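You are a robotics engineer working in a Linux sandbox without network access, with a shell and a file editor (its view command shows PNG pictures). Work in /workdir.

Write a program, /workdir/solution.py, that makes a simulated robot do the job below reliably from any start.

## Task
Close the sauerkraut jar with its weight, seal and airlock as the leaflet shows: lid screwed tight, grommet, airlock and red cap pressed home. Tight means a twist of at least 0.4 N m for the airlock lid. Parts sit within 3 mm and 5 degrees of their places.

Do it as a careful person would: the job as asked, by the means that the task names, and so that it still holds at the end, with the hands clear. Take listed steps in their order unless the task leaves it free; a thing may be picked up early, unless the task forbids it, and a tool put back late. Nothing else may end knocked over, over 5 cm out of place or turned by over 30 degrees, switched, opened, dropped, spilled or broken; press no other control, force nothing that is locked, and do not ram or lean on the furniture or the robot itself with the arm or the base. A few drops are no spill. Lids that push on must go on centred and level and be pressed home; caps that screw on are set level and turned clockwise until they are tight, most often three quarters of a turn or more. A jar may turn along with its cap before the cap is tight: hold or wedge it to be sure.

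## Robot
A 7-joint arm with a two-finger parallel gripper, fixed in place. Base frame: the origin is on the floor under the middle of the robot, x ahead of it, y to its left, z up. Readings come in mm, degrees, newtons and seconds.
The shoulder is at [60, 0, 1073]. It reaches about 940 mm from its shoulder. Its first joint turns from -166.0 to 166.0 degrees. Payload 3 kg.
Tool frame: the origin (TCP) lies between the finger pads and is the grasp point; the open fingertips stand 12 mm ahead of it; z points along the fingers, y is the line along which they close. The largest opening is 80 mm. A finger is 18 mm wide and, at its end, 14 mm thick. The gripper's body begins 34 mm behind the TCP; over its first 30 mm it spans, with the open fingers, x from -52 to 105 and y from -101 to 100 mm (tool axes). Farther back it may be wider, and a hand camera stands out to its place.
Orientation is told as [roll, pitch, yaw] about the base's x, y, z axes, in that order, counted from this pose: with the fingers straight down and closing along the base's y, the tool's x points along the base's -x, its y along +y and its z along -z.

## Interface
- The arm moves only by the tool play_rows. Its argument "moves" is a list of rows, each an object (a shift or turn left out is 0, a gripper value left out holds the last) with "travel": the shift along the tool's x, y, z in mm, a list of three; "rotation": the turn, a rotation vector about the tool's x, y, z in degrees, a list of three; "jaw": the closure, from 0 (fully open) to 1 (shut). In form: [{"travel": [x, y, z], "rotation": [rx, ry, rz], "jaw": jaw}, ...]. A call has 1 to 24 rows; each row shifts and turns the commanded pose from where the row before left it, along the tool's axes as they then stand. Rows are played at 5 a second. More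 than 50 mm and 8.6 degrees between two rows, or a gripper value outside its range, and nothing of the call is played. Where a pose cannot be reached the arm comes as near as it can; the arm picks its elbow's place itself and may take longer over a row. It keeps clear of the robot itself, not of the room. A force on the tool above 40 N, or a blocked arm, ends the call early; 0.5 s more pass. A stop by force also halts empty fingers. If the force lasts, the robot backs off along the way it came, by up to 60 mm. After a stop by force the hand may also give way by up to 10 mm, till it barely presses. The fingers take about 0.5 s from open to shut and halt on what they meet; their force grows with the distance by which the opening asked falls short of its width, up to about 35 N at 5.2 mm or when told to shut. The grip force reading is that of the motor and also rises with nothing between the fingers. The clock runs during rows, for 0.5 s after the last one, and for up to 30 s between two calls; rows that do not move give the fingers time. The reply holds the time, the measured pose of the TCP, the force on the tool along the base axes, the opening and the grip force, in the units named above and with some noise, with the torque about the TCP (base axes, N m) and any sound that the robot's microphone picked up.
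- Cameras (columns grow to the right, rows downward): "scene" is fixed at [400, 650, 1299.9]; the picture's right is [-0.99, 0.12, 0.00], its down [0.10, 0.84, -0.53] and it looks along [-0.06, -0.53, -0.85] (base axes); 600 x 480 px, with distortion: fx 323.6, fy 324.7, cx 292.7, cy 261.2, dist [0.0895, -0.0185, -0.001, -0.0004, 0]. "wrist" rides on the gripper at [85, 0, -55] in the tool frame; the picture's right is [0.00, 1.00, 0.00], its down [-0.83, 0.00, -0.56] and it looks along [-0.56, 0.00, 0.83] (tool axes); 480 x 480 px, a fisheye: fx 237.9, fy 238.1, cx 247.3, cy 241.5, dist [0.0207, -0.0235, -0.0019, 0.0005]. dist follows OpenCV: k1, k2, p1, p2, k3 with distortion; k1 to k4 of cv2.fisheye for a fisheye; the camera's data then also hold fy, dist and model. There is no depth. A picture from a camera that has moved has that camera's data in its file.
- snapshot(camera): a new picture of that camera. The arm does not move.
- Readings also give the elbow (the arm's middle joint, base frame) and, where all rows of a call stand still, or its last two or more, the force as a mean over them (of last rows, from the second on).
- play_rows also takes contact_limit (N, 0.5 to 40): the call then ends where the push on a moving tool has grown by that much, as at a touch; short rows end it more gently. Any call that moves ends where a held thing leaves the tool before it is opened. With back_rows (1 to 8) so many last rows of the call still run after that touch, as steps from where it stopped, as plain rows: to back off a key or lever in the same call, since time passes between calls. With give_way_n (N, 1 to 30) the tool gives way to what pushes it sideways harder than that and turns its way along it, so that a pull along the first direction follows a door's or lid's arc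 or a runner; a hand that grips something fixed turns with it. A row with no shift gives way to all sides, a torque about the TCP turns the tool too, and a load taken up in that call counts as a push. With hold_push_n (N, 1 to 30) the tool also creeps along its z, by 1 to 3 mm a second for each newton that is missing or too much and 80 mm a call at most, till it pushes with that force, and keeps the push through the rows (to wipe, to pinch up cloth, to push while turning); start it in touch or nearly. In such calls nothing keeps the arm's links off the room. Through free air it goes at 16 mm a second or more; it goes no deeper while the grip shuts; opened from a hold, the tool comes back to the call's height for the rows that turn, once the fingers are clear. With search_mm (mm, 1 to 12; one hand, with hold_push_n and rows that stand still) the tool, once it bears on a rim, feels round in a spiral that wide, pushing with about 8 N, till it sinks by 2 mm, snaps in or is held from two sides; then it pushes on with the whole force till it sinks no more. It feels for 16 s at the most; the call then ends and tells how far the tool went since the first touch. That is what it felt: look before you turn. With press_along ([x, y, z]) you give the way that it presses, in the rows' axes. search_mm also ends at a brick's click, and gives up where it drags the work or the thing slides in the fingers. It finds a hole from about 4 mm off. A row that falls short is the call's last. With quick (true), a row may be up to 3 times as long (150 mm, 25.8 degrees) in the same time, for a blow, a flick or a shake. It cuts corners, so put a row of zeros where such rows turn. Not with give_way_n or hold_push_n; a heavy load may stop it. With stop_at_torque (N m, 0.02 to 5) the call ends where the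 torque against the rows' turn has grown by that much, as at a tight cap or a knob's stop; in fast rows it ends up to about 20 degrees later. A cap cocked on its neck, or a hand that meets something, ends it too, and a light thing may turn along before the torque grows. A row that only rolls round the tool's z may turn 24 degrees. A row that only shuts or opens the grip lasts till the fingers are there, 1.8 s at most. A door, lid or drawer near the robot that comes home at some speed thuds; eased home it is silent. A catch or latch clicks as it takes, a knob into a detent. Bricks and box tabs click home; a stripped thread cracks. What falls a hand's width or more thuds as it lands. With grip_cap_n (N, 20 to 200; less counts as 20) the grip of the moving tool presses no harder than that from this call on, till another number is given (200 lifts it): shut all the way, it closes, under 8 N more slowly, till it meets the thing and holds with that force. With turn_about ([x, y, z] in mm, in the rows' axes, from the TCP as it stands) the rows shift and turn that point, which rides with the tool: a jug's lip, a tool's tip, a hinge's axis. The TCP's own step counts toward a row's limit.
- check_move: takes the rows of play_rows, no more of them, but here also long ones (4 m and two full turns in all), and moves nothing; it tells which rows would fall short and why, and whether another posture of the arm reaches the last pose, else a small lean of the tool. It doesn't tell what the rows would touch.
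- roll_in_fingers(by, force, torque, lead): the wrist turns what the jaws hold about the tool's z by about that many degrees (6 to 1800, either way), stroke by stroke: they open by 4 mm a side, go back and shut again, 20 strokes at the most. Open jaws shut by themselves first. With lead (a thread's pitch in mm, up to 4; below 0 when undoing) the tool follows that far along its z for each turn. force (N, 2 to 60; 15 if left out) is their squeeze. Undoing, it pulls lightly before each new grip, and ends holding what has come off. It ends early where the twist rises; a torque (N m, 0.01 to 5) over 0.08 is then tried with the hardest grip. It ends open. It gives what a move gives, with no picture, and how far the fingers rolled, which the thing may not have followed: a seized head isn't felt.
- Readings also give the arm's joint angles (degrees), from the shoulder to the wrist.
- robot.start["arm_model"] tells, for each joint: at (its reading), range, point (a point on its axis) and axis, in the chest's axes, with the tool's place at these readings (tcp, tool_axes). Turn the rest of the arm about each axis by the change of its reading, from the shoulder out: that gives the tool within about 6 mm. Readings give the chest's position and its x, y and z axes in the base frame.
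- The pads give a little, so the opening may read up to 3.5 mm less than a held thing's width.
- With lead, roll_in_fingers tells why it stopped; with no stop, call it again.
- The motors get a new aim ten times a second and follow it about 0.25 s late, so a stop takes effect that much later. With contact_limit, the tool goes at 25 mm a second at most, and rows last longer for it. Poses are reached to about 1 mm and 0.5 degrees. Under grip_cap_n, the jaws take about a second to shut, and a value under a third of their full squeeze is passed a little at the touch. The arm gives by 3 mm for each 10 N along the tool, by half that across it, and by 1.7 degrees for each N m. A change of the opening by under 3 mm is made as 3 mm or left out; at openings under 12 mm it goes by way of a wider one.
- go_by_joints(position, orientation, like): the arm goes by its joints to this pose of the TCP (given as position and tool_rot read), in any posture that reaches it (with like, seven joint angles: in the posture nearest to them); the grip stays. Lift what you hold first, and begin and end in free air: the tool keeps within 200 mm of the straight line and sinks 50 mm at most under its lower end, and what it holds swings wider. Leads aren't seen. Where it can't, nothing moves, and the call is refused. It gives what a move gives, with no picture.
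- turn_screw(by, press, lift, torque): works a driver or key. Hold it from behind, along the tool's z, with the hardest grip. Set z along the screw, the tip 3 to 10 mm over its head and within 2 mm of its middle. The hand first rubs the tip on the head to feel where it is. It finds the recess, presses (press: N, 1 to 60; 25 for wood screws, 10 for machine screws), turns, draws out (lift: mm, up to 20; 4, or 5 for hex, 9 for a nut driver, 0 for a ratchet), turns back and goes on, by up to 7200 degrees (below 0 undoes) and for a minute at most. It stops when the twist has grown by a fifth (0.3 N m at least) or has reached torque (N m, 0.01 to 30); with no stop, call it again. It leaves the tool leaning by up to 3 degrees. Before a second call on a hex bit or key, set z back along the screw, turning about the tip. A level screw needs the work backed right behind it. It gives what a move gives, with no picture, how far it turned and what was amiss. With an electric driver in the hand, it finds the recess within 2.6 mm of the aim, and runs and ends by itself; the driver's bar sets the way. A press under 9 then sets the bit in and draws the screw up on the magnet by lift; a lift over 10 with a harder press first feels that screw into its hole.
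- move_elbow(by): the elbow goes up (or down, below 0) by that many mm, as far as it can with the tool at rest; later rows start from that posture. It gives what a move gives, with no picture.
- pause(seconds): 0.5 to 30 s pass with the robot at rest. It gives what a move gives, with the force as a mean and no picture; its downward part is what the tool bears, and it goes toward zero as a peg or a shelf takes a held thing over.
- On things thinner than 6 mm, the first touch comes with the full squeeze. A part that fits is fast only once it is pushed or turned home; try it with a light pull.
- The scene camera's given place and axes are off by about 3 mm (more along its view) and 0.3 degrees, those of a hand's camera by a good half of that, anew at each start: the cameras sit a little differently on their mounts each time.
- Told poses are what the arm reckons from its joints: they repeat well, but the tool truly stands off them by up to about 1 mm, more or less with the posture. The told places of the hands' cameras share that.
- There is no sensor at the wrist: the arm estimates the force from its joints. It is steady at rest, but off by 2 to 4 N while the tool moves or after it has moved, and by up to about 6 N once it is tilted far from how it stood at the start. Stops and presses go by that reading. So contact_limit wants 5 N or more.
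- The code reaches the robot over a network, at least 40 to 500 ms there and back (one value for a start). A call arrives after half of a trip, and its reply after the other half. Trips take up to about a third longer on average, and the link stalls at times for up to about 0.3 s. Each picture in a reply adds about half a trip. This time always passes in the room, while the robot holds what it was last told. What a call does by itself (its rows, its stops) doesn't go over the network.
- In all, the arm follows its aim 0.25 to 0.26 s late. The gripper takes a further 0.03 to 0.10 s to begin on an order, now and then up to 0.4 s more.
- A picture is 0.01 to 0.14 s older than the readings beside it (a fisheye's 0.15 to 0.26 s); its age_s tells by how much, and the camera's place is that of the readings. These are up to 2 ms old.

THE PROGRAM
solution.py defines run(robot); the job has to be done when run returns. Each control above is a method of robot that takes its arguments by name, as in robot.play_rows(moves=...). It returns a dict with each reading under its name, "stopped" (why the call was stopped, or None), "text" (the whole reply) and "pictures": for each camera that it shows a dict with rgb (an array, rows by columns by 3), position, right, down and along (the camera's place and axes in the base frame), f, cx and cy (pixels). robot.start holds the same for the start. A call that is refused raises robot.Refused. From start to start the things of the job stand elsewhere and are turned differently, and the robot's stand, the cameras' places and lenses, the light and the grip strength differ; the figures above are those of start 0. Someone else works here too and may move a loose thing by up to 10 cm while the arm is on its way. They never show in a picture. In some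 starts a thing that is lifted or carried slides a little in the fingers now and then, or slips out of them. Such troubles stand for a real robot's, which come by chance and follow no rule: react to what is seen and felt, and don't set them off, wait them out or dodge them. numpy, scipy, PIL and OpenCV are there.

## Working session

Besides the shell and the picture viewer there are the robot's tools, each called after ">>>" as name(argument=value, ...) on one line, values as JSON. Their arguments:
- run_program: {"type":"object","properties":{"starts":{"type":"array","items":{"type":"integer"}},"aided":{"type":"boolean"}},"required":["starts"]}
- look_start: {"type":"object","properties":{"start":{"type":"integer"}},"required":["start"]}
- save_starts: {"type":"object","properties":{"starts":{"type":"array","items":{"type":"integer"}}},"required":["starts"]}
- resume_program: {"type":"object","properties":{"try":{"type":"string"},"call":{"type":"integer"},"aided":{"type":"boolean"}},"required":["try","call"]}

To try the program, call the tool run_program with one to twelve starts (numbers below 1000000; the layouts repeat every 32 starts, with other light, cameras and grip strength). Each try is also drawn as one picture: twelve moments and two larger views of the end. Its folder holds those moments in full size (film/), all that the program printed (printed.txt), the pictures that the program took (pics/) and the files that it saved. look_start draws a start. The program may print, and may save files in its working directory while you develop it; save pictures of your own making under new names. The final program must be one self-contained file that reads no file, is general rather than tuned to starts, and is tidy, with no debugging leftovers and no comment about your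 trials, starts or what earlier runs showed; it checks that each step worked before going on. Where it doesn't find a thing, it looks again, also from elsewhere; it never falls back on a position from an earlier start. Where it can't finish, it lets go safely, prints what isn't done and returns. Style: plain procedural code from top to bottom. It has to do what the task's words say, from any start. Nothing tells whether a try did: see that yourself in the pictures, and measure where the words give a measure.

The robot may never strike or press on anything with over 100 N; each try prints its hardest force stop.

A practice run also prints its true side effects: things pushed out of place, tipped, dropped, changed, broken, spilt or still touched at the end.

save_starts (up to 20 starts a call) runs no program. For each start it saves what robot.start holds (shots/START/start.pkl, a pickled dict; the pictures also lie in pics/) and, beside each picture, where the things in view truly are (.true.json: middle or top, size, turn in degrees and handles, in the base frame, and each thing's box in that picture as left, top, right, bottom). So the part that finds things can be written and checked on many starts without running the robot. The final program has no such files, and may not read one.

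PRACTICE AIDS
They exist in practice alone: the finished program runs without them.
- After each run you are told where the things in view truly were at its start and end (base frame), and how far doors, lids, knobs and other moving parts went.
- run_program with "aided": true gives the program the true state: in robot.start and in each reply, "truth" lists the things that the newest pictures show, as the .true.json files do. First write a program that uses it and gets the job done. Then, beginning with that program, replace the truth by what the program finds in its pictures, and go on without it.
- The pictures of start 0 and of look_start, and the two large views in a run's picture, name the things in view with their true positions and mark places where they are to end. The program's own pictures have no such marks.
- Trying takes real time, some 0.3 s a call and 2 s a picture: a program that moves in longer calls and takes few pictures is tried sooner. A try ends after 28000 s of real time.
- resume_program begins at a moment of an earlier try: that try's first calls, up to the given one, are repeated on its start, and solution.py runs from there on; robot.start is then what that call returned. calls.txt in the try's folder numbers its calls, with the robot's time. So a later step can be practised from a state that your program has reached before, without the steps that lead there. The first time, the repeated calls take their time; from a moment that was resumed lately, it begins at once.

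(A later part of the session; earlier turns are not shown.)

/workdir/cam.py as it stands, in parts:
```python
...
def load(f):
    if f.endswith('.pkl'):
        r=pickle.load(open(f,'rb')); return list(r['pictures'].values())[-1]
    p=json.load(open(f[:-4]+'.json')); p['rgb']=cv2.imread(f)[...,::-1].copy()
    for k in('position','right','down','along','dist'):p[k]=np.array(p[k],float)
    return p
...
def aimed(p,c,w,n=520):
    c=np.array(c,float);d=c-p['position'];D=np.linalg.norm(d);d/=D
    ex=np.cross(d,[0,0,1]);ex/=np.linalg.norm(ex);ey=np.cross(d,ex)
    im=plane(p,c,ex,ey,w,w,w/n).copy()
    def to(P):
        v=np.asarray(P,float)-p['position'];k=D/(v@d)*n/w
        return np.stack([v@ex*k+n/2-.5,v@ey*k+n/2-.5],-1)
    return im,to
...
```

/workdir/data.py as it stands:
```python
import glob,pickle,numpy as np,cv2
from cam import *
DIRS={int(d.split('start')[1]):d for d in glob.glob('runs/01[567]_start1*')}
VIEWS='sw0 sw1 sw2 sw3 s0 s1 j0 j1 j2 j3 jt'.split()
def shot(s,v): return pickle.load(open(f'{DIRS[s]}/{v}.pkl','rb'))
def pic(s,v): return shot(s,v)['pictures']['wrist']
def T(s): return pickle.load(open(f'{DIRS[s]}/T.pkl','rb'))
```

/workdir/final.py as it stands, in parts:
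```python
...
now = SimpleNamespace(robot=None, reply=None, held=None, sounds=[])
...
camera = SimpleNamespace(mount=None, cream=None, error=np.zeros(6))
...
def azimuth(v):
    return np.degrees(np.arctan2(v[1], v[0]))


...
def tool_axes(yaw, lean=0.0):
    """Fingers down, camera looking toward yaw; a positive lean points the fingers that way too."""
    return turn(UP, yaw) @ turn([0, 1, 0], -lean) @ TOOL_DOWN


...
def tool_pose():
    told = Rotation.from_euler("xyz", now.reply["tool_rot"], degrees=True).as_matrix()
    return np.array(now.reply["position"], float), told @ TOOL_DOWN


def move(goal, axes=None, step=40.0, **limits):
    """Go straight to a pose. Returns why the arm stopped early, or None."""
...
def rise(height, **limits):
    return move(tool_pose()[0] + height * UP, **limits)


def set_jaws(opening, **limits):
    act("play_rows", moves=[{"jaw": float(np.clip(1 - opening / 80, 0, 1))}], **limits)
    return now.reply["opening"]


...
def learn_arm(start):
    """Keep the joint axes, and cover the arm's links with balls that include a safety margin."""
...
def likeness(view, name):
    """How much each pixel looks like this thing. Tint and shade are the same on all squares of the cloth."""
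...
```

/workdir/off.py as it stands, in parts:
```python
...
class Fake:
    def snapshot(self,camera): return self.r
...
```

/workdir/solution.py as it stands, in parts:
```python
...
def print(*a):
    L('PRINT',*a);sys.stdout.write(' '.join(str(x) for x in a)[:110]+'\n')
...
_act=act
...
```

```bash
cd /workdir; cat > lg.sh <<'E'
# lg.sh dir pattern [lines]
awk -v p="$2" 'f||$0~p{f=1;print}' runs/$1/log.txt | cut -c1-170 | head -${3:-50}
E
sh lg.sh 021_start122 "pick grommet" 75
```

```text
[225 372s] >> pick grommet
[226 374s]   plan 0.5s n=108 cost 19 gap 35 slant 0 joints False [-5. 34.  1. 98. -1. 48. -3.]
[231 382s]   plan 0.5s n=103 cost 26 gap 28 slant 0 joints False [ -18.   35.   17.   98.  -13.   49. -146.]
[235 389s]   found v41 1.0s 
        grommet 1.01 [730.6 -45.9 749.5] err [-0.4  0.1  0.5] tilt 0.0/0
[236 392s]   plan 0.9s n=54 cost 18 gap 17 slant 15 joints False [-3. 54. -2. 79.  5. 61.  8.]
[241 402s]   fit pick grommet v42 score 0.98 swell -0.03 moved [0.7 0.  0. ] 0.0deg err [0.3 0.1 0.5] tilt 0.0/0
[243 406s]   shut 13.5 28.0
[246 408s]   fit measure_held grommet v43 score 0.75 swell -0.20 moved [ 1.  -0.3  0.3] 0.1deg err [ 1.2 -0.6  0.4] tilt 0.3/0
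[246 408s]   held [-7.4 -0.  24.8] [ 15.    0.  -55.3] 13.4
[246 408s] >> bring grommet 205.5
[248 412s]   plan 0.4s n=96 cost 1 gap 47 slant 15 joints False [  3.  14.   2. 115.   1.  66.   5.]
[252 416s]   fit measure_held grommet v44 score 0.68 swell -0.21 moved [ 0.3 -0.  -0.6] 0.2deg err [ 2.   0.1 -0.1] tilt 0.4/0
[252 416s]   held [-7.9 -0.  25.3] [ 14.7   0.  -55.4] 13.4
[255 421s]    STOP play_rows [595.1, 50.0, 964.5] [1.1, 1.3, 2.3] [-0.06, 0.09, 0.04] 22.2 stopped in row 9: the force on the tool changed by as much as was asked; the co
[255 421s]   lowered to 198.0 (asked 189.5) err [ 2.2 -0.  -0.5] tilt 0.1/5 off jar [ 1.4 -0.2]
[255 421s] >> press 2.8 33
[256 421s]       . [595.0, 50.1, 964.5] F [2.6, -0.1, 7.6] T [-0.07, 0.05, 0.03] 22.2 [594.0, 50.0, 948.0] 4
[257 422s]       . [595.7, 50.0, 963.6] F [3.1, -0.6, 12.6] T [-0.06, 0.13, 0.02] 22.2 [595.0, 50.0, 947.0] 4
[258 423s]       . [596.1, 49.9, 963.2] F [3.7, 0.2, 17.0] T [-0.06, 0.11, 0.01] 22.2 [595.0, 50.0, 947.0] 5
[259 424s]       . [595.8, 49.9, 957.8] F [3.0, 0.5, 8.3] T [-0.12, -0.21, 0.06] 22.2 [595.0, 50.0, 942.0] 4
[260 424s]    HEARD snap [595.2, 49.9, 956.8] [0.3, 0.1, 13.9]
[260 424s]       . [595.2, 49.9, 956.8] F [0.3, 0.1, 13.9] T [-0.03, -0.19, 0.09] 22.2 [595.0, 50.0, 941.0] 0
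[261 425s]       . [595.2, 49.8, 956.8] F [-0.7, -0.1, 20.0] T [0.05, -0.15, 0.11] 22.2 [595.0, 50.0, 941.0] 0
[262 426s]       . [595.2, 49.9, 956.8] F [-1.7, -0.4, 22.6] T [0.02, -0.15, 0.07] 22.1 [595.0, 50.0, 941.0] 0
[263 427s]       . [595.1, 49.8, 956.8] F [1.1, -0.1, 15.7] T [0.07, -0.18, 0.08] 22.1 [595.0, 50.0, 941.0] 0
[264 428s]       . [595.1, 49.8, 956.8] F [3.3, -0.2, 9.0] T [0.21, -0.23, 0.09] 22.1 [595.0, 50.0, 941.0] 0
[265 429s]       . [595.1, 49.8, 956.8] F [5.7, 0.7, 2.6] T [0.02, -0.25, 0.08] 22.1 [595.0, 50.0, 941.0] 0
[265 429s] >> let_go grommet
[267 432s] >> check grommet
[269 434s]   plan 0.2s n=8 cost 1 gap 84 slant 0 joints False [  4.   3.   2. 126.  -0.  52.  75.]
[277 447s]   fit check grommet v46 score 0.71 swell -0.23 moved [ 0.1 -0.1  1.4] 0.7deg err [-0.   0.   1.4] tilt 0.7/0
[277 447s] >> pick body
[278 448s]   plan 0.5s n=112 cost 18 gap 147 slant 0 joints False [ -13.   34.   -5.   97.    4.   49. -110.]
[283 457s]   plan 0.5s n=82 cost 24 gap 116 slant 0 joints False [ -1.  36. -20.  97.  15.  50.  33.]
[287 464s]   found v48 1.3s 
        body 0.54 [ 693.2 -226.6  757.5] err [-10.8 -20.6   0.5] tilt 90.0/90
[288 468s]   plan 0.4s n=74 cost 43 gap 32 slant 15 joints False [ -8.  50.  -9.  92. -12.  43. -68.]
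[293 476s]   fit pick body v49 score 0.60 swell -0.62 moved [ 0.3  0.5 -0.1] 0.3deg err [-10.7 -20.    0.4] tilt 90.0/90
[295 480s]   shut 33.2 28.4
[298 483s]   fit measure_held body v50 score 0.42 swell -0.10 moved [ 0.2  0.5 -0.3] 0.1deg err [-10.  -19.7  -0.1] tilt 90.1/90
[298 483s]   held [53.   0.  14.3] [-55.3   0.  -15. ] 33.2
[298 483s] >> bring body 216.5
[300 486s]   plan 0.5s n=17 cost 12 gap 12 slant 75 joints False [ -21.   36.   11.   93.   43.  109. -141.]
[304 492s]   fit measure_held body v51 score 0.26 swell 0.04 moved [ 1.4 -2.2  0.8] 2.8deg err [ -0.4  -0.2 -20.9] tilt 2.6/180
[304 492s]   held [53.   0.  14.3] [-55.3   0.  -15. ] 33.2
[307 498s]   lowered to 190.4 (asked 190.0) err [ -0.7   0.3 -21.6] tilt 0.3/180 off jar [0.2 0.3]
[307 498s] >> press 3.4 33
[308 498s]       . [595.5, 50.3, 982.7] F [3.2, 2.6, 1.8] T [-0.18, -0.08, 0.42] 33.2 [596.0, 50.0, 991.0] 180
[309 499s]       . [595.4, 50.4, 979.4] F [1.6, 1.3, 2.8] T [-0.27, -0.2, 0.19] 33.2 [596.0, 50.0, 988.0] 180
[310 500s]       . [595.5, 50.2, 976.3] F [1.1, 1.6, 3.3] T [-0.28, -0.14, 0.07] 33.2 [596.0, 50.0, 985.0] 180
[311 501s]       . [595.2, 50.3, 973.1] F [2.0, 1.1, 3.5] T [-0.18, -0.01, 0.09] 33.2 [595.0, 50.0, 982.0] 180
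[312 502s]       . [595.1, 50.3, 973.1] F [0.4, 1.0, 10.7] T [-0.22, -0.04, 0.07] 33.2 [595.0, 50.0, 982.0] 180
[313 502s]       . [595.1, 50.3, 973.1] F [-0.6, 0.5, 19.5] T [-0.26, 0.0, 0.05] 33.2 [595.0, 50.0, 982.0] 180
[314 503s]       . [595.2, 50.3, 973.0] F [-0.8, 0.5, 22.1] T [-0.27, 0.05, 0.1] 33.2 [595.0, 50.0, 982.0] 180
[315 504s]       . [595.2, 50.3, 972.9] F [-1.4, 0.1, 27.3] T [-0.28, 0.12, 0.08] 33.3 [595.0, 50.0, 982.0] 180
[316 505s]       . [595.2, 50.0, 971.4] F [-3.0, 0.6, 26.1] T [-0.26, 0.1, -0.03] 33.4 [595.0, 50.0, 982.0] 180
[317 506s]       . [595.3, 50.3, 969.7] F [-2.2, 0.9, 27.7] T [-0.31, -0.03, 0.05] 33.3 [595.0, 50.0, 982.0] 180
[318 506s]       . [595.2, 50.2, 968.4] F [-1.4, -0.7, 27.2] T [-0.22, -0.03, 0.08] 33.3 [595.0, 50.0, 982.0] 180
[319 507s]       . [595.2, 50.1, 967.0] F [-2.2, -1.8, 28.2] T [-0.33, -0.05, -0.06] 33.4 [595.0, 50.0, 982.0] 180
[320 508s]       . [595.2, 50.3, 965.6] F [-2.9, -1.6, 28.0] T [-0.28, -0.08, -0.08] 33.4 [595.0, 50.0, 982.0] 180
[321 509s]       . [595.4, 50.3, 964.0] F [-2.9, -1.5, 27.8] T [-0.41, -0.04, -0.06] 33.4 [595.0, 50.0, 982.0] 180
[322 509s]       . [595.2, 50.2, 962.5] F [-3.0, -2.1, 28.2] T [-0.32, -0.05, -0.12] 33.3 [595.0, 50.0, 982.0] 180
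[323 510s]       . [595.2, 50.4, 961.1] F [-2.6, -1.7, 27.8] T [-0.27, -0.02, -0.01] 33.4 [595.0, 50.0, 982.0] 180
[324 511s]       . [595.3, 50.0, 959.6] F [-3.7, -2.1, 28.1] T [-0.24, -0.05, -0.12] 33.4 [595.0, 50.0, 982.0] 180
[325 512s]       . [595.3, 50.2, 958.4] F [-2.7, -1.7, 27.3] T [-0.15, 0.02, 0.02] 33.3 [595.0, 50.0, 982.0] 180
[326 512s]       . [595.3, 50.2, 957.2] F [-1.9, -1.7, 28.0] T [-0.29, 0.02, 0.07] 33.3 [595.0, 50.0, 982.0] 180
[327 513s]       . [595.4, 50.4, 955.9] F [-2.0, -1.3, 28.0] T [-0.32, -0.02, 0.16] 33.3 [595.0, 50.0, 982.0] 180
[328 514s]       . [595.5, 50.4, 954.2] F [-2.2, -1.8, 27.1] T [-0.17, -0.03, 0.16] 33.3 [595.0, 50.0, 982.0] 180
[329 515s]       . [595.4, 50.4, 954.2] F [-0.4, -1.4, 19.9] T [-0.13, -0.07, 0.21] 33.2 [595.0, 50.0, 982.0] 180
[330 516s]       . [595.4, 50.4, 954.2] F [0.7, -1.0, 11.6] T [-0.11, -0.14, 0.2] 33.2 [595.0, 50.0, 982.0] 180
[331 517s]       . [595.5, 50.5, 954.2] F [1.9, 1.2, 3.4] T [-0.12, -0.15, 0.17] 33.2 [596.0, 51.0, 982.0] 180
[331 517s] PRINT body: the body did not snap in
[331 517s] >> bring body 216.5
[332 518s]   plan 0.5s n=37 cost 10 gap 12 slant 75 joints False [ -21.   36.   11.   93.   43.  109. -141.]
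```

```bash
cd /workdir && sh lg.sh 021_start116 "pick body" 140 | grep -v "  plan"
```

```text
[243 391s] >> pick body
[253 407s]   found v43 1.3s 
        body 0.32 [778.8 232.8 756.9] err [ -5.2 -10.2  -0.1] tilt 90.0/90
[266 427s]   found v47 2.2s 
        body 0.36 [783.3 243.9 756.6] err [-0.7  0.9 -0.4] tilt 90.0/90 
        float 0.81 [491.5 372.7 766.1] err [-0.5  0.7  1.1] tilt 0.0/0 
        cap 0.64 [804.9 335.6 746.8] err [0.9 0.6 0.8] tilt 0.0/0
[275 447s]   found v49 1.2s 
        body 0.42 [783.5 243.7 755.9] err [-0.5  0.7 -1.1] tilt 90.0/90
[288 464s]   found v53 2.7s 
        body 0.35 [779.  242.  756.9] err [-5.  -1.  -0.1] tilt 90.0/90 
        float 0.76 [491.2 372.1 765.7] err [-0.8  0.1  0.7] tilt 0.0/0 
        cap 0.71 [804.8 334.4 746.1] err [ 0.8 -0.6  0.1] tilt 12.3/0
[297 482s]   found v55 1.0s 
        body 0.39 [782.5 244.3 756.4] err [-1.5  1.3 -0.6] tilt 90.0/90
[310 501s]   found v59 1.9s 
        body 0.41 [782.  244.1 756.4] err [-2.   1.1 -0.6] tilt 90.0/90 
        float 0.76 [490.7 372.3 765.2] err [-1.3  0.3  0.2] tilt 0.0/0 
        cap 0.59 [803.5 334.5 746.3] err [-0.5 -0.5  0.3] tilt 16.1/0
[310 501s] PRINT body: the body is nowhere to be seen
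[310 501s] >> pick body
[319 519s]   found v61 0.8s 
        body 0.52 [782.8 244.3 756.4] err [-1.2  1.3 -0.6] tilt 90.0/90
[325 529s]   fit pick body v62 score 0.41 swell -0.22 moved [ 1.9 -0.  -0. ] 1.1deg err [ 1.2  0.7 -0.6] tilt 90.0/90
[327 532s]   shut 32.8 42.8
[330 535s]   fit measure_held body v63 score 0.57 swell -0.02 moved [ 0.1  0.1 -0.2] 0.4deg err [ 1.5  1.3 -0.5] tilt 89.5/90
[330 535s]   held [-52.9   0.   -0.8] [57.3  0.  -0.4] 32.8
[330 535s] >> bring body 216.5
[336 545s]   fit measure_held body v64 score 0.60 swell 0.03 moved [0.  0.1 0.2] 0.0deg err [ 0.2  0.1 -1.4] tilt 0.3/1
[336 545s]   held [-52.7   0.   -0.9] [57.3  0.  -0.4] 32.8
[339 550s]    STOP play_rows [594.8, 148.2, 999.5] [2.3, -1.7, -2.4] [-0.15, 0.02, 0.09] 32.8 stopped in row 8: the force on the tool changed by as much as was asked; the
[339 550s]   lowered to 206.8 (asked 190.0) err [-0.1 -0.5 -1.2] tilt 0.3/1 off jar [ 0.4 -0.7]
[339 550s] >> press -1.9 33
[340 550s]       . [594.8, 148.3, 999.3] F [3.0, -3.7, 5.4] T [-0.1, -0.11, 0.1] 32.8 [595.0, 150.0, 990.0] 1
[341 551s]       . [595.1, 148.4, 993.9] F [3.0, -3.5, -0.4] T [-0.23, -0.05, 0.09] 32.8 [595.0, 150.0, 985.0] 1
[342 552s]       . [594.9, 148.4, 991.2] F [3.7, -4.4, -0.2] T [-0.33, 0.1, -0.05] 32.8 [595.0, 150.0, 982.0] 1
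[343 553s]       . [595.1, 148.6, 988.4] F [4.2, -3.4, -0.2] T [-0.27, -0.05, -0.17] 32.8 [595.0, 150.0, 979.0] 1
[344 554s]       . [595.0, 148.8, 985.7] F [3.2, -3.6, -0.6] T [-0.19, -0.09, -0.05] 32.8 [595.0, 150.0, 976.0] 1
[345 554s]       . [595.1, 148.7, 984.9] F [3.1, -3.3, 6.0] T [-0.27, -0.03, -0.15] 32.8 [595.0, 150.0, 975.0] 1
[346 555s]       . [595.1, 148.7, 984.7] F [1.7, -2.6, 13.3] T [-0.3, 0.0, -0.12] 32.8 [595.0, 150.0, 975.0] 0
[347 556s]       . [595.2, 148.7, 984.6] F [1.4, -2.5, 18.7] T [-0.23, 0.04, -0.13] 32.8 [595.0, 150.0, 975.0] 0
[348 557s]       . [595.1, 148.6, 984.5] F [2.0, -1.4, 21.3] T [-0.18, 0.06, -0.14] 32.8 [595.0, 150.0, 975.0] 0
[349 558s]       . [595.2, 148.7, 984.4] F [0.6, -2.2, 24.0] T [-0.18, 0.07, -0.08] 32.8 [595.0, 150.0, 975.0] 0
[350 559s]    HEARD snap [595.0, 148.3, 983.4] [-0.4, -2.9, 27.5]
[350 559s]       . [595.0, 148.3, 983.4] F [-0.4, -2.9, 27.5] T [0.05, 0.12, -0.02] 32.8 [595.0, 150.0, 974.0] 0
[351 560s]       . [595.0, 148.3, 983.4] F [1.1, -3.0, 19.2] T [-0.01, 0.06, -0.03] 32.8 [595.0, 150.0, 974.0] 0
[352 561s]       . [595.0, 148.3, 983.5] F [2.2, -3.4, 11.3] T [-0.01, 0.0, -0.06] 32.8 [595.0, 150.0, 974.0] 0
[353 562s]       . [595.0, 148.4, 983.5] F [3.1, -3.5, 3.3] T [-0.01, -0.06, -0.04] 32.8 [595.0, 150.0, 974.0] 0
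[354 563s]       . [595.0, 148.4, 983.6] F [4.2, -3.8, -4.9] T [-0.04, -0.12, -0.07] 32.8 [595.0, 150.0, 974.0] 0
[354 563s] >> let_go body
[356 565s] >> check body
[366 580s]   fit check body v66 score 0.55 swell 0.00 moved [-0.  -0.3  0.9] 0.2deg err [-0.3  0.2  0.9] tilt 0.2/0
[366 580s] >> pick float
[376 596s]   found v68 0.6s 
        float 0.82 [491.1 372.1 765.5] err [-0.9  0.1  0.5] tilt 0.0/0
[382 604s]   fit pick float v69 score 0.88 swell -0.45 moved [-0.2 -0.1 -0. ] 0.0deg err [-1.1  0.1  0.5] tilt 0.0/0
[384 608s]   shut 20.9 42.9
[387 611s]   fit measure_held float v70 score 0.95 swell -0.30 moved [-0.2  0.4 -0.9] 0.0deg err [-0.6  0.7 -0.3] tilt 0.2/0
[387 611s]   held [-0.4 -0.  53.4] [  0.    0.  -57.3] 20.9
[387 611s] >> bring float 282.0
[392 618s]   fit measure_held float v71 score 0.92 swell -0.42 moved [-0.   0.6 -0.8] 0.2deg err [-0.2  1.8 -1.2] tilt 0.2/0
[392 618s]   held [-1.  -0.  54.2] [ -0.2   0.  -57.3] 20.9
[395 625s]   lowered to 235.6 (asked 236.5) err [-0.4  1.2 -1.4] tilt 0.4/1 off jar [0. 1.]
[395 625s] >> let_go float
[397 628s] >> check float
[407 641s]   fit check float v73 score 0.36 swell -0.05 moved [ 0.1 -0.5  0.5] 0.3deg err [-0.2 -0.1  0.5] tilt 0.3/0
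[407 641s] >> pick cap
[417 655s]   found v75 0.4s 
        cap 0.85 [804.1 335.5 746. ] err [0.1 0.5 0. ] tilt 0.0/0
[423 664s]   fit pick cap v76 score 0.91 swell -0.50 moved [ 0.5  0.6 -0.1] 0.0deg err [ 0.6  1.1 -0.1] tilt 0.0/0
[425 669s]   shut 38.4 43.0
[428 672s]   fit measure_held cap v77 score 0.64 swell -0.14 moved [ 0.5  0.1 -0.1] 1.3deg err [ 1.   0.6 -1.1] tilt 1.3/0
[428 672s]   held [ 3.  -0.  16.5] [-16.3   0.  -54.9] 38.4
[428 672s] >> bring cap 282.0
[434 680s]   fit measure_held cap v78 score 0.42 swell -0.04 moved [0.4 0.  0.4] 0.5deg err [ 2.1 -0.1 -0.1] tilt 0.5/1
[434 680s]   held [ 2.6 -0.  16.2] [-15.8   0.  -55.1] 38.4
[437 684s]    STOP play_rows [591.9, 149.8, 1031.8] [0.4, -2.0, -0.4] [0.22, -0.1, 0.27] 38.4 stopped in row 7: the force on the tool changed by as much as was asked; the
[437 684s]   lowered to 275.5 (asked 264.5) err [ 1.9 -0.2 -1. ] tilt 0.2/1 off jar [-0.8 -0.6]
[437 684s] >> press 0.6 33
[438 685s]       . [592.1, 149.9, 1031.6] F [-1.3, -2.8, 4.4] T [0.36, -0.19, 0.35] 38.4 [592.0, 150.0, 1022.0] 1
[439 686s]       . [592.1, 150.2, 1030.5] F [-1.7, -1.6, 7.5] T [0.21, -0.14, 0.36] 38.4 [592.0, 150.0, 1021.0] 5
[440 687s]       . [592.7, 150.4, 1026.3] F [4.0, -2.9, 0.9] T [0.44, 0.19, 0.3] 38.2 [593.0, 150.0, 1017.0] 14
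[441 687s]       . [592.8, 150.3, 1025.1] F [3.1, -2.3, 9.9] T [0.35, 0.23, 0.29] 38.2 [594.0, 150.0, 1016.0] 13
[442 688s]       . [593.0, 150.3, 1024.8] F [2.8, -2.9, 14.8] T [0.36, 0.22, 0.28] 38.2 [594.0, 150.0, 1016.0] 12
[443 689s]       . [593.9, 150.1, 1022.4] F [3.7, -1.6, 12.0] T [0.2, 0.18, 0.35] 38.2 [594.0, 150.0, 1014.0] 4
[444 690s]    HEARD snap, pop [593.5, 149.9, 1021.7] [2.6, -2.4, 16.1]
[444 690s]       . [593.5, 149.9, 1021.7] F [2.6, -2.4, 16.1] T [0.23, 0.36, 0.24] 38.1 [594.0, 150.0, 1013.0] 1
[445 691s]       . [593.7, 150.1, 1021.6] F [3.1, -4.2, 19.8] T [0.1, 0.26, 0.3] 38.1 [594.0, 150.0, 1013.0] 1
[446 692s]       . [594.2, 150.2, 1021.3] F [3.1, -4.2, 21.2] T [0.15, 0.32, 0.27] 38.1 [594.0, 150.0, 1013.0] 0
[447 692s]       . [594.2, 150.2, 1021.3] F [2.3, -4.8, 23.3] T [0.18, 0.32, 0.27] 38.1 [594.0, 150.0, 1013.0] 0
[448 693s]       . [594.3, 150.3, 1021.2] F [1.5, -5.0, 26.5] T [0.14, 0.32, 0.29] 38.1 [594.0, 150.0, 1013.0] 0
[449 694s]       . [594.3, 150.3, 1021.2] F [1.1, -5.2, 28.4] T [0.16, 0.32, 0.28] 38.1 [595.0, 150.0, 1013.0] 0
[450 695s]       . [594.4, 150.4, 1021.1] F [0.3, -5.5, 32.0] T [0.13, 0.27, 0.28] 38.1 [595.0, 150.0, 1013.0] 0
[451 696s]       . [594.3, 150.2, 1021.1] F [1.5, -3.7, 33.5] T [0.2, 0.23, 0.29] 38.1 [595.0, 150.0, 1013.0] 0
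[452 696s]       . [594.4, 150.4, 1020.9] F [-0.2, -5.3, 35.2] T [0.18, 0.2, 0.26] 38.1 [595.0, 150.0, 1013.0] 0
[453 698s]       . [594.3, 150.3, 1020.9] F [1.8, -3.4, 31.5] T [0.23, 0.17, 0.25] 38.1 [595.0, 150.0, 1013.0] 0
[454 699s]       . [594.3, 150.3, 1020.9] F [3.0, -3.5, 25.7] T [0.31, 0.13, 0.31] 38.1 [595.0, 150.0, 1013.0] 0
[455 700s]       . [594.2, 150.3, 1020.9] F [4.0, -3.0, 20.4] T [0.31, 0.09, 0.3] 38.1 [594.0, 150.0, 1013.0] 0
[456 701s]       . [594.3, 150.4, 1020.9] F [3.7, -4.2, 15.4] T [0.3, 0.09, 0.28] 38.1 [594.0, 150.0, 1013.0] 0
[457 702s]       . [593.8, 150.5, 1021.0] F [4.5, -3.3, 10.1] T [0.26, 0.07, 0.24] 38.1 [594.0, 150.0, 1013.0] 0
[458 703s]       . [593.8, 150.4, 1021.0] F [3.5, -2.2, 4.9] T [0.36, 0.04, 0.24] 38.1 [594.0, 150.0, 1013.0] 0
[458 703s] PRINT cap: the cap did not snap in
[458 703s] >> bring cap 282.0
[463 707s]   fit measure_held cap v79 score 0.43 swell -0.04 moved [0.3 0.  0.9] 0.2deg err [ 2.4 -0.1 -0.9] tilt 0.3/1
[463 707s]   held [ 2.1 -0.  15.4] [-16.   0. -55.] 38.1
[466 712s]   lowered to 266.8 (asked 264.5) err [ 2.1  0.6 -0.7] tilt 0.3/1 off jar [0.4 0.3]
[466 712s] >> press -1.6 33
[467 713s]       . [593.1, 150.6, 1021.9] F [1.0, -1.7, 9.9] T [0.18, 0.44, 0.18] 38.1 [593.0, 150.0, 1014.0] 1
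[468 714s]       . [592.6, 150.7, 1021.7] F [2.1, -2.1, 11.6] T [0.2, 0.19, 0.29] 38.1 [593.0, 150.0, 1013.0] 2
[469 715s]       . [593.3, 150.1, 1020.8] F [2.4, -2.1, 13.7] T [0.11, 0.31, 0.27] 38.1 [594.0, 150.0, 1013.0] 1
[470 715s]       . [593.4, 150.2, 1020.8] F [2.9, -2.7, 16.8] T [0.04, 0.31, 0.27] 38.1 [594.0, 150.0, 1013.0] 1
[471 716s]       . [593.9, 150.0, 1020.7] F [3.4, -3.2, 18.0] T [0.14, 0.33, 0.33] 38.1 [594.0, 150.0, 1013.0] 1
[472 717s]       . [593.8, 150.2, 1020.7] F [3.8, -3.9, 19.9] T [0.09, 0.28, 0.33] 38.1 [594.0, 150.0, 1013.0] 1
[473 718s]       . [594.2, 150.1, 1020.6] F [3.0, -4.7, 23.3] T [0.16, 0.27, 0.34] 38.1 [595.0, 150.0, 1013.0] 0
[474 719s]       . [594.2, 150.1, 1020.6] F [2.4, -4.9, 25.2] T [0.17, 0.26, 0.33] 38.1 [595.0, 150.0, 1013.0] 0
[475 720s]       . [594.2, 150.1, 1020.6] F [1.9, -4.9, 26.9] T [0.16, 0.25, 0.32] 38.1 [595.0, 150.0, 1013.0] 0
[476 720s]       . [594.3, 150.2, 1020.5] F [1.2, -5.2, 30.6] T [0.12, 0.22, 0.31] 38.1 [595.0, 150.0, 1013.0] 0
[477 721s]       . [594.3, 150.2, 1020.5] F [1.1, -5.4, 32.4] T [0.1, 0.22, 0.33] 38.0 [595.0, 150.0, 1013.0] 0
[478 722s]       . [594.3, 150.2, 1020.5] F [1.6, -5.1, 28.8] T [0.15, 0.18, 0.34] 38.0 [595.0, 150.0, 1013.0] 0
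```

```bash
cd /workdir && sh lg.sh 021_start103 "pick grommet" 9; for s in 105 107 109; do echo == $s; sh lg.sh 021_start$s "pick body" 60 | grep -v "^\[[0-9]* [0-9]*s\]     [a-z]" | grep -v "      \. \|found v\|        [fc]" ; done
```

```text
[193 330s] >> pick grommet
[194 332s]   plan 0.2s n=15 cost 43 gap 10 slant 30 joints True [-88. -28. 121. 140. -16.  13.  84.]
[199 340s]   plan 0.3s n=20 cost 54 gap 10 slant 30 joints False [-91. -38. 124. 123.   1.  38.  98.]
[203 345s]   found v36 2.3s 
        grommet 0.38 [664.  200.3 751.1] err [-176.   132.3    2.1] tilt 59.0/0
[205 353s] PRINT grommet: the arm fell short
[205 353s] >> pick grommet
[206 355s] PRINT grommet: the arm fell short
[206 355s] >> pick grommet
== 105
[244 376s] >> pick body
[245 378s]   plan 0.5s n=100 cost 18 gap 91 slant 0 joints False [ -9.  39. -13.  89.  11.  53.  64.]
[250 385s]   plan 0.4s n=75 cost 24 gap 125 slant 0 joints False [-23.  38.   4.  90.  -3.  52. -78.]
        body 0.51 [ 723.4 -234.7  756.5] err [ 0.4 -0.7 -0.5] tilt 90.0/90
[255 396s]   plan 0.5s n=81 cost 43 gap 26 slant 15 joints False [-27.  50.   7.  96.  16.  28. -72.]
[260 403s]   fit pick body v44 score 0.33 swell -0.20 moved [ 1.3 -0.2 -0. ] 0.1deg err [ 1.7 -0.8 -0.5] tilt 90.0/90
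[260 403s] PRINT body: the body has moved
[260 403s] >> pick body
[262 406s]   plan 0.5s n=101 cost 18 gap 100 slant 0 joints False [-21.  39.   1.  89.  -1.  52. -49.]
[267 412s]   plan 0.5s n=73 cost 25 gap 131 slant 0 joints False [ -32.   40.   16.   89.  -13.   53. -162.]
        body 0.34 [ 705.1 -247.6  756.9] err [-17.9 -13.6  -0.1] tilt 90.0/90
        body 0.40 [ 722.8 -236.3  757. ] err [-0.2 -2.3  0. ] tilt 90.0/90 
[284 436s]   plan 0.5s n=89 cost 18 gap 132 slant 0 joints False [ -29.   39.   11.   89.   -9.   53. -135.]
[289 448s]   plan 0.5s n=68 cost 24 gap 119 slant 0 joints False [-13.  39.  -8.  89.   6.  52.   7.]
        body 0.29 [ 706.1 -246.9  756.4] err [-16.9 -12.9  -0.6] tilt 90.0/90
        body 0.37 [ 723.4 -237.6  757.4] err [ 0.4 -3.6  0.4] tilt 90.0/90 
[306 472s]   plan 0.5s n=132 cost 19 gap 120 slant 0 joints False [-13.  39.  -9.  89.   7.  53.   6.]
[311 485s]   plan 0.5s n=66 cost 24 gap 133 slant 0 joints False [ -27.   39.    9.   89.   -7.   53. -136.]
        body 0.30 [ 706.7 -246.7  756.5] err [-16.3 -12.7  -0.5] tilt 90.0/90
[317 499s] PRINT body: the arm fell short
[317 499s] >> pick body
        body 0.39 [ 722.4 -236.2  756.8] err [-0.6 -2.2 -0.2] tilt 90.0/90 
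[329 515s]   plan 0.5s n=21 cost 25 gap 101 slant 0 joints False [-70.  87.  91.  84. -87.  91. -16.]
[334 529s]   plan 0.5s n=25 cost 29 gap 92 slant 0 joints False [-69.  77.  80.  84. -76.  82. 103.]
        body 0.53 [ 723.3 -234.7  756.7] err [ 0.3 -0.7 -0.3] tilt 90.0/90
[339 539s]   plan 0.5s n=31 cost 49 gap 26 slant 15 joints True [-61.  63.  44.  93. -45.  35. -35.]
[344 548s]   fit pick body v65 score 0.34 swell -0.21 moved [ 1.5  0.2 -0. ] 0.1deg err [ 1.9 -0.6 -0.4] tilt 90.0/90
[344 548s] PRINT body: the body has moved
[344 548s] >> pick body
[346 551s]   plan 0.6s n=64 cost 18 gap 100 slant 0 joints False [-55.  50.  47.  87. -40.  61. -28.]
[351 558s]   plan 0.5s n=55 cost 25 gap 103 slant 0 joints False [ -65.   63.   66.   85.  -59.   71. -171.]
        body 0.37 [797.4 111.1 781.9] err [ 74.4 345.1  24.9] tilt 0.0/90
        body 0.39 [ 722.5 -236.1  756.9] err [-0.5 -2.1 -0.1] tilt 90.0/90 
[368 583s]   plan 0.5s n=44 cost 18 gap 137 slant 0 joints False [ -63.   59.   60.   86.  -53.   67. -113.]
[373 597s]   plan 0.5s n=44 cost 24 gap 118 slant 0 joints False [-51.  47.  41.  88. -34.  58.  29.]
        body 0.28 [ 706.3 -246.8  756.6] err [-16.7 -12.8  -0.4] tilt 90.0/90
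        body 0.37 [ 723.  -237.2  757.3] err [ 0.  -3.2  0.3] tilt 90.0/90 
[390 621s]   plan 0.5s n=152 cost 20 gap 102 slant 0 joints False [-53.  49.  44.  87. -37.  60. -30.]
== 107
[277 442s] >> pick body
[278 443s]   plan 0.5s n=94 cost 18 gap 50 slant 0 joints False [ 29.  22. -16. 118.   9.  41.  38.]
[283 450s]   plan 0.5s n=92 cost 24 gap 61 slant 0 joints False [  22.   22.   -9.  118.    5.   41. -110.]
        body 0.33 [638.5 143.1 756.5] err [-15.5 -13.9  -0.5] tilt 90.0/90
        body 0.45 [652.9 155.3 756.4] err [-1.1 -1.7 -0.6] tilt 90.0/90 
[300 476s]   plan 0.4s n=94 cost 18 gap 54 slant 0 joints False [  22.   25.   -7.  113.    5.   42. -138.]
[305 489s]   plan 0.5s n=107 cost 25 gap 35 slant 0 joints False [ 33.  26. -19. 113.  12.  43.  37.]
        body 0.42 [595.6 593.5 781.6] err [-58.4 436.5  24.6] tilt 0.0/90
        body 0.44 [628.9 507.6 775.7] err [-25.1 350.6  18.7] tilt 163.9/90 
[322 513s]   plan 0.5s n=104 cost 19 gap 93 slant 0 joints False [ 48.  50. -10.  67.   9.  64.   8.]
[327 524s]   plan 0.5s n=42 cost 25 gap 70 slant 0 joints False [  36.   50.    9.   67.   -8.   64. -135.]
        body 0.17 [308.1 485.1 757. ] err [-345.9  328.1    0. ] tilt 90.0/90
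[333 539s] PRINT body: the arm fell short
[333 539s] >> pick body
        body 0.49 [654.3 154.2 756.5] err [ 0.3 -2.8 -0.5] tilt 90.0/90 
[345 554s]   plan 0.5s n=32 cost 24 gap 56 slant 0 joints True [ -36.   40.   55.  111.  -42.   52. -109.]
[350 567s]   plan 0.5s n=57 cost 25 gap 35 slant 0 joints False [-19.  30.  36. 112. -24.  45.  60.]
[352 572s] PRINT body: the arm fell short
[352 572s] >> pick body
[352 572s]   plan 0.6s n=12 cost 29 gap 102 slant 15 joints True [-47.  43.  59. 115. -31.  43. -63.]
[357 582s]   plan 0.5s n=59 cost 23 gap 35 slant 0 joints False [-26.  33.  43. 112. -30.  47.  64.]
        body 0.32 [638.3 140.9 755.4] err [-15.7 -16.1  -1.6] tilt 90.0/90
        body 0.48 [653.3 154.9 756. ] err [-0.7 -2.1 -1. ] tilt 90.0/90 
[374 610s]   plan 0.5s n=54 cost 19 gap 55 slant 0 joints False [ -45.   52.   68.  109.  -57.   61. -102.]
[379 623s]   plan 0.6s n=51 cost 25 gap 35 slant 0 joints False [-27.  34.  45. 112. -32.  48.  65.]
        body 0.42 [597.1 589.4 781.6] err [-56.9 432.4  24.6] tilt 0.0/90
        body 0.46 [628.3 505.3 774.4] err [-25.7 348.3  17.4] tilt 164.7/90 
[396 648s]   plan 0.6s n=112 cost 20 gap 59 slant 0 joints False [ 14.  59.  47.  66. -42.  71. -31.]
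[401 662s]   plan 0.5s n=45 cost 25 gap 109 slant 0 joints False [   8.   67.   62.   65.  -57.   77. -177.]
        body 0.19 [814.8 922.1 782. ] err [160.8 765.1  25. ] tilt 0.0/90
[407 676s] PRINT body: the arm fell short
[407 676s] >> pick body
        body 0.50 [653.6 154.9 756.2] err [-0.4 -2.1 -0.8] tilt 90.0/90 
[419 692s]   plan 0.5s n=33 cost 24 gap 55 slant 0 joints True [ -36.   40.   55.  111.  -42.   52. -109.]
[424 704s]   plan 0.6s n=64 cost 28 gap 33 slant 15 joints False [-34.  25.  45. 129. -33.  21.   5.]
== 109
[266 415s] >> pick body
[267 416s]   plan 0.5s n=103 cost 18 gap 147 slant 0 joints False [   5.   37.  -28.   97.   22.   51. -122.]
[272 424s]   plan 0.5s n=83 cost 24 gap 126 slant 0 joints False [ 19.  45. -47.  96.  38.  56.  19.]
        body 0.62 [ 696.7 -221.5  757.2] err [-1.3 -0.5  0.2] tilt 90.0/90
[277 436s]   plan 0.5s n=45 cost 43 gap 27 slant 15 joints False [ 10.  50. -27. 106.  51.  20. -26.]
[282 442s]   fit pick body v46 score 0.39 swell -0.17 moved [ 0.5 -0.9 -0. ] 0.8deg err [-0.5 -0.9  0.2] tilt 90.0/90
[282 442s] PRINT body: the body has moved
[282 442s] >> pick body
[284 445s]   plan 0.5s n=79 cost 18 gap 147 slant 0 joints False [ 17.  43. -44.  96.  35.  55.  -9.]
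[289 452s]   plan 0.5s n=57 cost 24 gap 147 slant 0 joints False [   2.   36.  -25.   97.   19.   51. -150.]
        body 0.64 [ 696.5 -221.3  756.7] err [-1.5 -0.3 -0.3] tilt 90.0/90
[294 462s]   plan 0.5s n=83 cost 45 gap 26 slant 15 joints False [  7.  49. -23. 107.  46.  18. -24.]
[299 471s]   fit pick body v49 score 0.44 swell -0.24 moved [ 1.  -1.6 -0. ] 0.9deg err [-0.3 -1.3 -0.4] tilt 90.0/90
[301 476s]   shut 33.1 40.8
[304 479s] PRINT body: the body slipped out of the fingers
[304 479s] >> pick body
[305 480s]    STOP play_rows [685.9, -215.4, 807.2] [0.4, 0.0, -0.8] [0.19, -0.04, -0.11] 0.0 stopped in row 1: the held thing left the tool; the commanded pose is now th
[305 480s] PRINT body: stopped in row 1: the held thing left the tool; the commanded pose is now the measured one
[305 480s] >> pick body
[307 482s]   plan 0.5s n=95 cost 18 gap 147 slant 0 joints False [ 15.  42. -40.  96.  32.  54.  -8.]
[312 489s]   plan 0.4s n=60 cost 24 gap 147 slant 0 joints False [   0.   36.  -23.   97.   17.   50. -149.]
        body 0.44 [ 656.8 -189.6  756.8] err [-20.2  11.4  -0.2] tilt 90.0/90
        body 0.41 [391.5 135.3 775.9] err [-285.5  336.3   18.9] tilt 166.1/90 
[329 512s]   plan 0.5s n=74 cost 25 gap 75 slant 15 joints False [ 36.  -4.  -8. 149. -11.  48. -23.]
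[334 524s]   plan 0.5s n=69 cost 29 gap 63 slant 15 joints False [  64.   -3.  -40.  147.   -5.   51. -183.]
        body 0.18 [390.  139.5 782. ] err [-287.   340.5   25. ] tilt 180.0/90
[340 537s] PRINT body: the arm fell short
[340 537s] PRINT Not done: body, float, cap
[340 537s] END real 559 cpu 49
```

```bash
cd /workdir && cat mont.py | head -20; cat >> off.py <<'E'
def loadview(f):
    """a view from a logged run, with that run's state"""
    r=pickle.load(open(f,'rb'));st=r['state']
    vars(camera).update(st['camera']);vars(room).update(st['room']);now.held=st['held']
    now.robot.r=r;now.reply=r['reply'];v=snapshot();v.T=r['T'];return v
def crop(v,c,w,size=300,img=None):
    p=dict(v.picture,position=v.eye,right=v.axes[:,0],down=v.axes[:,1],along=v.axes[:,2])
    if img is not None:p['rgb']=img
    return aimed(p,np.array(c,float),w,size)[0]
E
cat > t21.py <<'E'
from off import *
ims=[]
for s,vs in((122,(47,48,49)),(116,(42,43,62)),(105,(42,43,44)),(107,(45,46)),(109,(46,))):
    for k in vs:
        v=loadview(f'runs/021_start{s}/v{k:03}.pkl');ims.append(crop(v,v.T['body']['centre'],130,360))
rows=[np.hstack(ims[i:i+4]) for i in range(0,12,4)]
cv2.imwrite('tmp/a.png',np.vstack(rows)[...,::-1])
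E
python t21.py
```

```text
import sys,cv2,numpy as np
def mont(ims,cols,out,labels=None):
    h=max(i.shape[0] for i in ims); w=max(i.shape[1] for i in ims)
    rows=(len(ims)+cols-1)//cols
    M=np.zeros((rows*h,cols*w,3),np.uint8)
    for k,i in enumerate(ims):
        r,c=divmod(k,cols); M[r*h:r*h+i.shape[0],c*w:c*w+i.shape[1]]=i if i.ndim==3 else i[...,None]
        if labels: cv2.putText(M,str(labels[k]),(c*w+3,r*h+16),0,0.5,(0,255,255),1)
    cv2.imwrite(out,M)
if __name__=='__main__':
    mont([cv2.imread(f) for f in sys.argv[3:]],int(sys.argv[2]),sys.argv[1],[f.split('/')[-1][:-4] for f in sys.argv[3:]])
```

View /workdir/tmp/a.png

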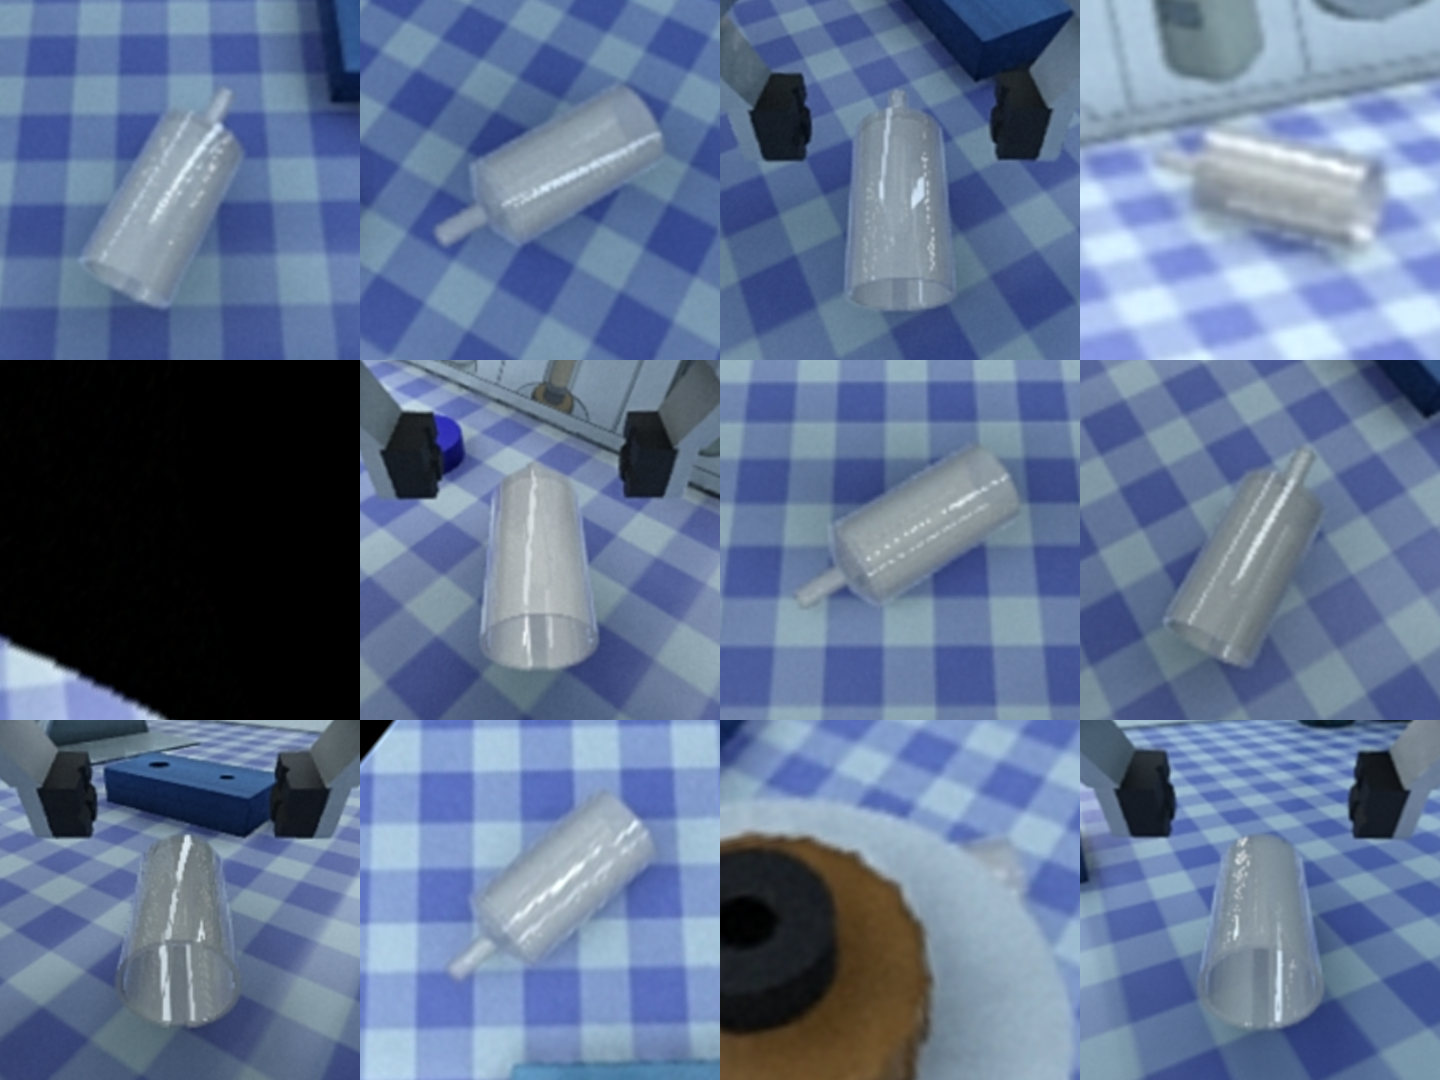

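```bash
cd /workdir && cat > t21.py <<'E'
from off import *
ims=[]
for s,vs in((122,(47,48,49)),(116,(44,62)),(105,(42,43,44)),(107,(45,))):
    for k in vs:
        v=loadview(f'runs/021_start{s}/v{k:03}.pkl');c=v.T['body']['centre']
        red=v.red-camera.cream[0];tint=v.blue-camera.cream[1]+0.1*red
        g=lambda a:np.repeat(np.uint8(np.clip(a,0,1)*255)[...,None],3,2)
        ims.append(np.vstack([crop(v,c,120,170,i) for i in(None,g(likeness(v,'body')),g(tint/0.2+.25),g(red/0.5+.4),g((v.light+0.42*red-camera.cream[2])+.5))]))
cv2.imwrite('tmp/a.png',np.hstack(ims))
E
python t21.py
```

```text
(no output)
```

View /workdir/tmp/a.png

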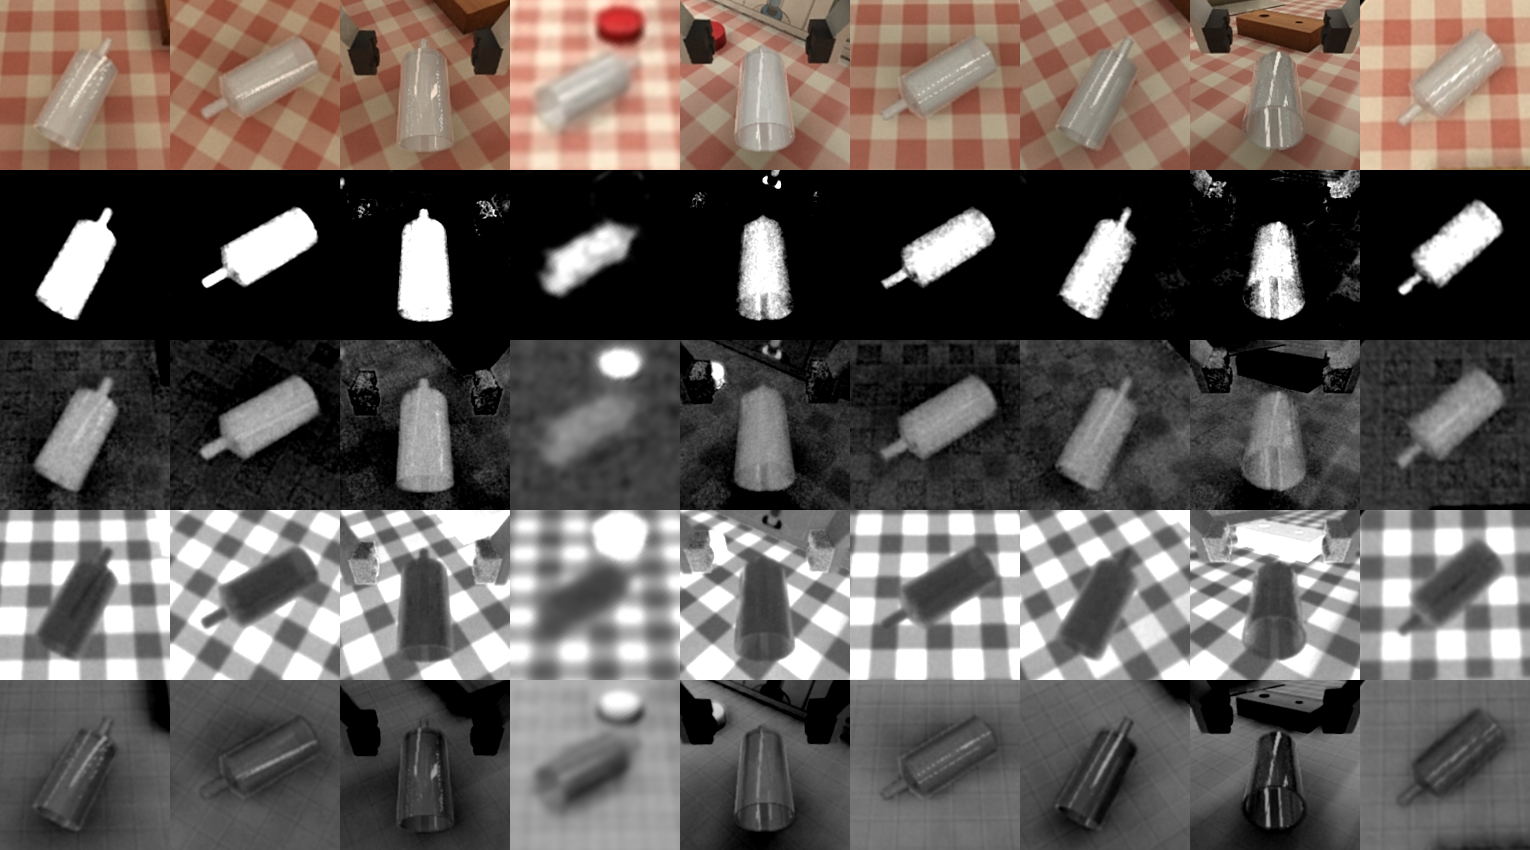

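```bash
cd /workdir && cat > ex0.py <<'E'

# ======== experiment helpers
np.set_printoptions(precision=1,suppress=True,linewidth=220)
_T={};_act=act;WATCH=['cap']
def act(call,**a):
    r=_act(call,**a)
    for t in r.get('truth',[]):_T[t['name'].split()[-1]]=t
    print(r['position'],'F',r['ft_force'],r['opening'],*[(_T[w]['centre'],_T[w]['tilt']) for w in WATCH if w in _T],r.get('heard') or '',(r['stopped'] or '')[:150])
    return r
def begin(robot):
    now.robot,now.reply=robot,robot.start;learn_arm(robot.start) if 'arm_model' in robot.start else None
    act('pause',seconds=0.5)
def still(n,**k):return act('play_rows',moves=[{}]*n,**k)
E
cat > ex1.py <<'E'
def run(robot):
    begin(robot)
    rise(-15,step=2,contact_limit=6)
    r=still(6,hold_push_n=10,search_mm=4);print(r['text'][:400].replace('\n','|'));print(r['clock'])
    set_jaws(54);rise(30,step=10);robot.snapshot(camera='wrist');set_jaws(0)
    move(np.array([595,150,1042.]),tool_axes(azimuth(-tool_pose()[1][:,0])))
    rise(-15,step=2,contact_limit=6)
    for k in range(10):
        rise(-2)
        if now.reply['ft_force'][2]>30:break
    rise(40,step=10)
E
cat final.py ex0.py ex1.py > solution.py
```

```text
(no output)
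```

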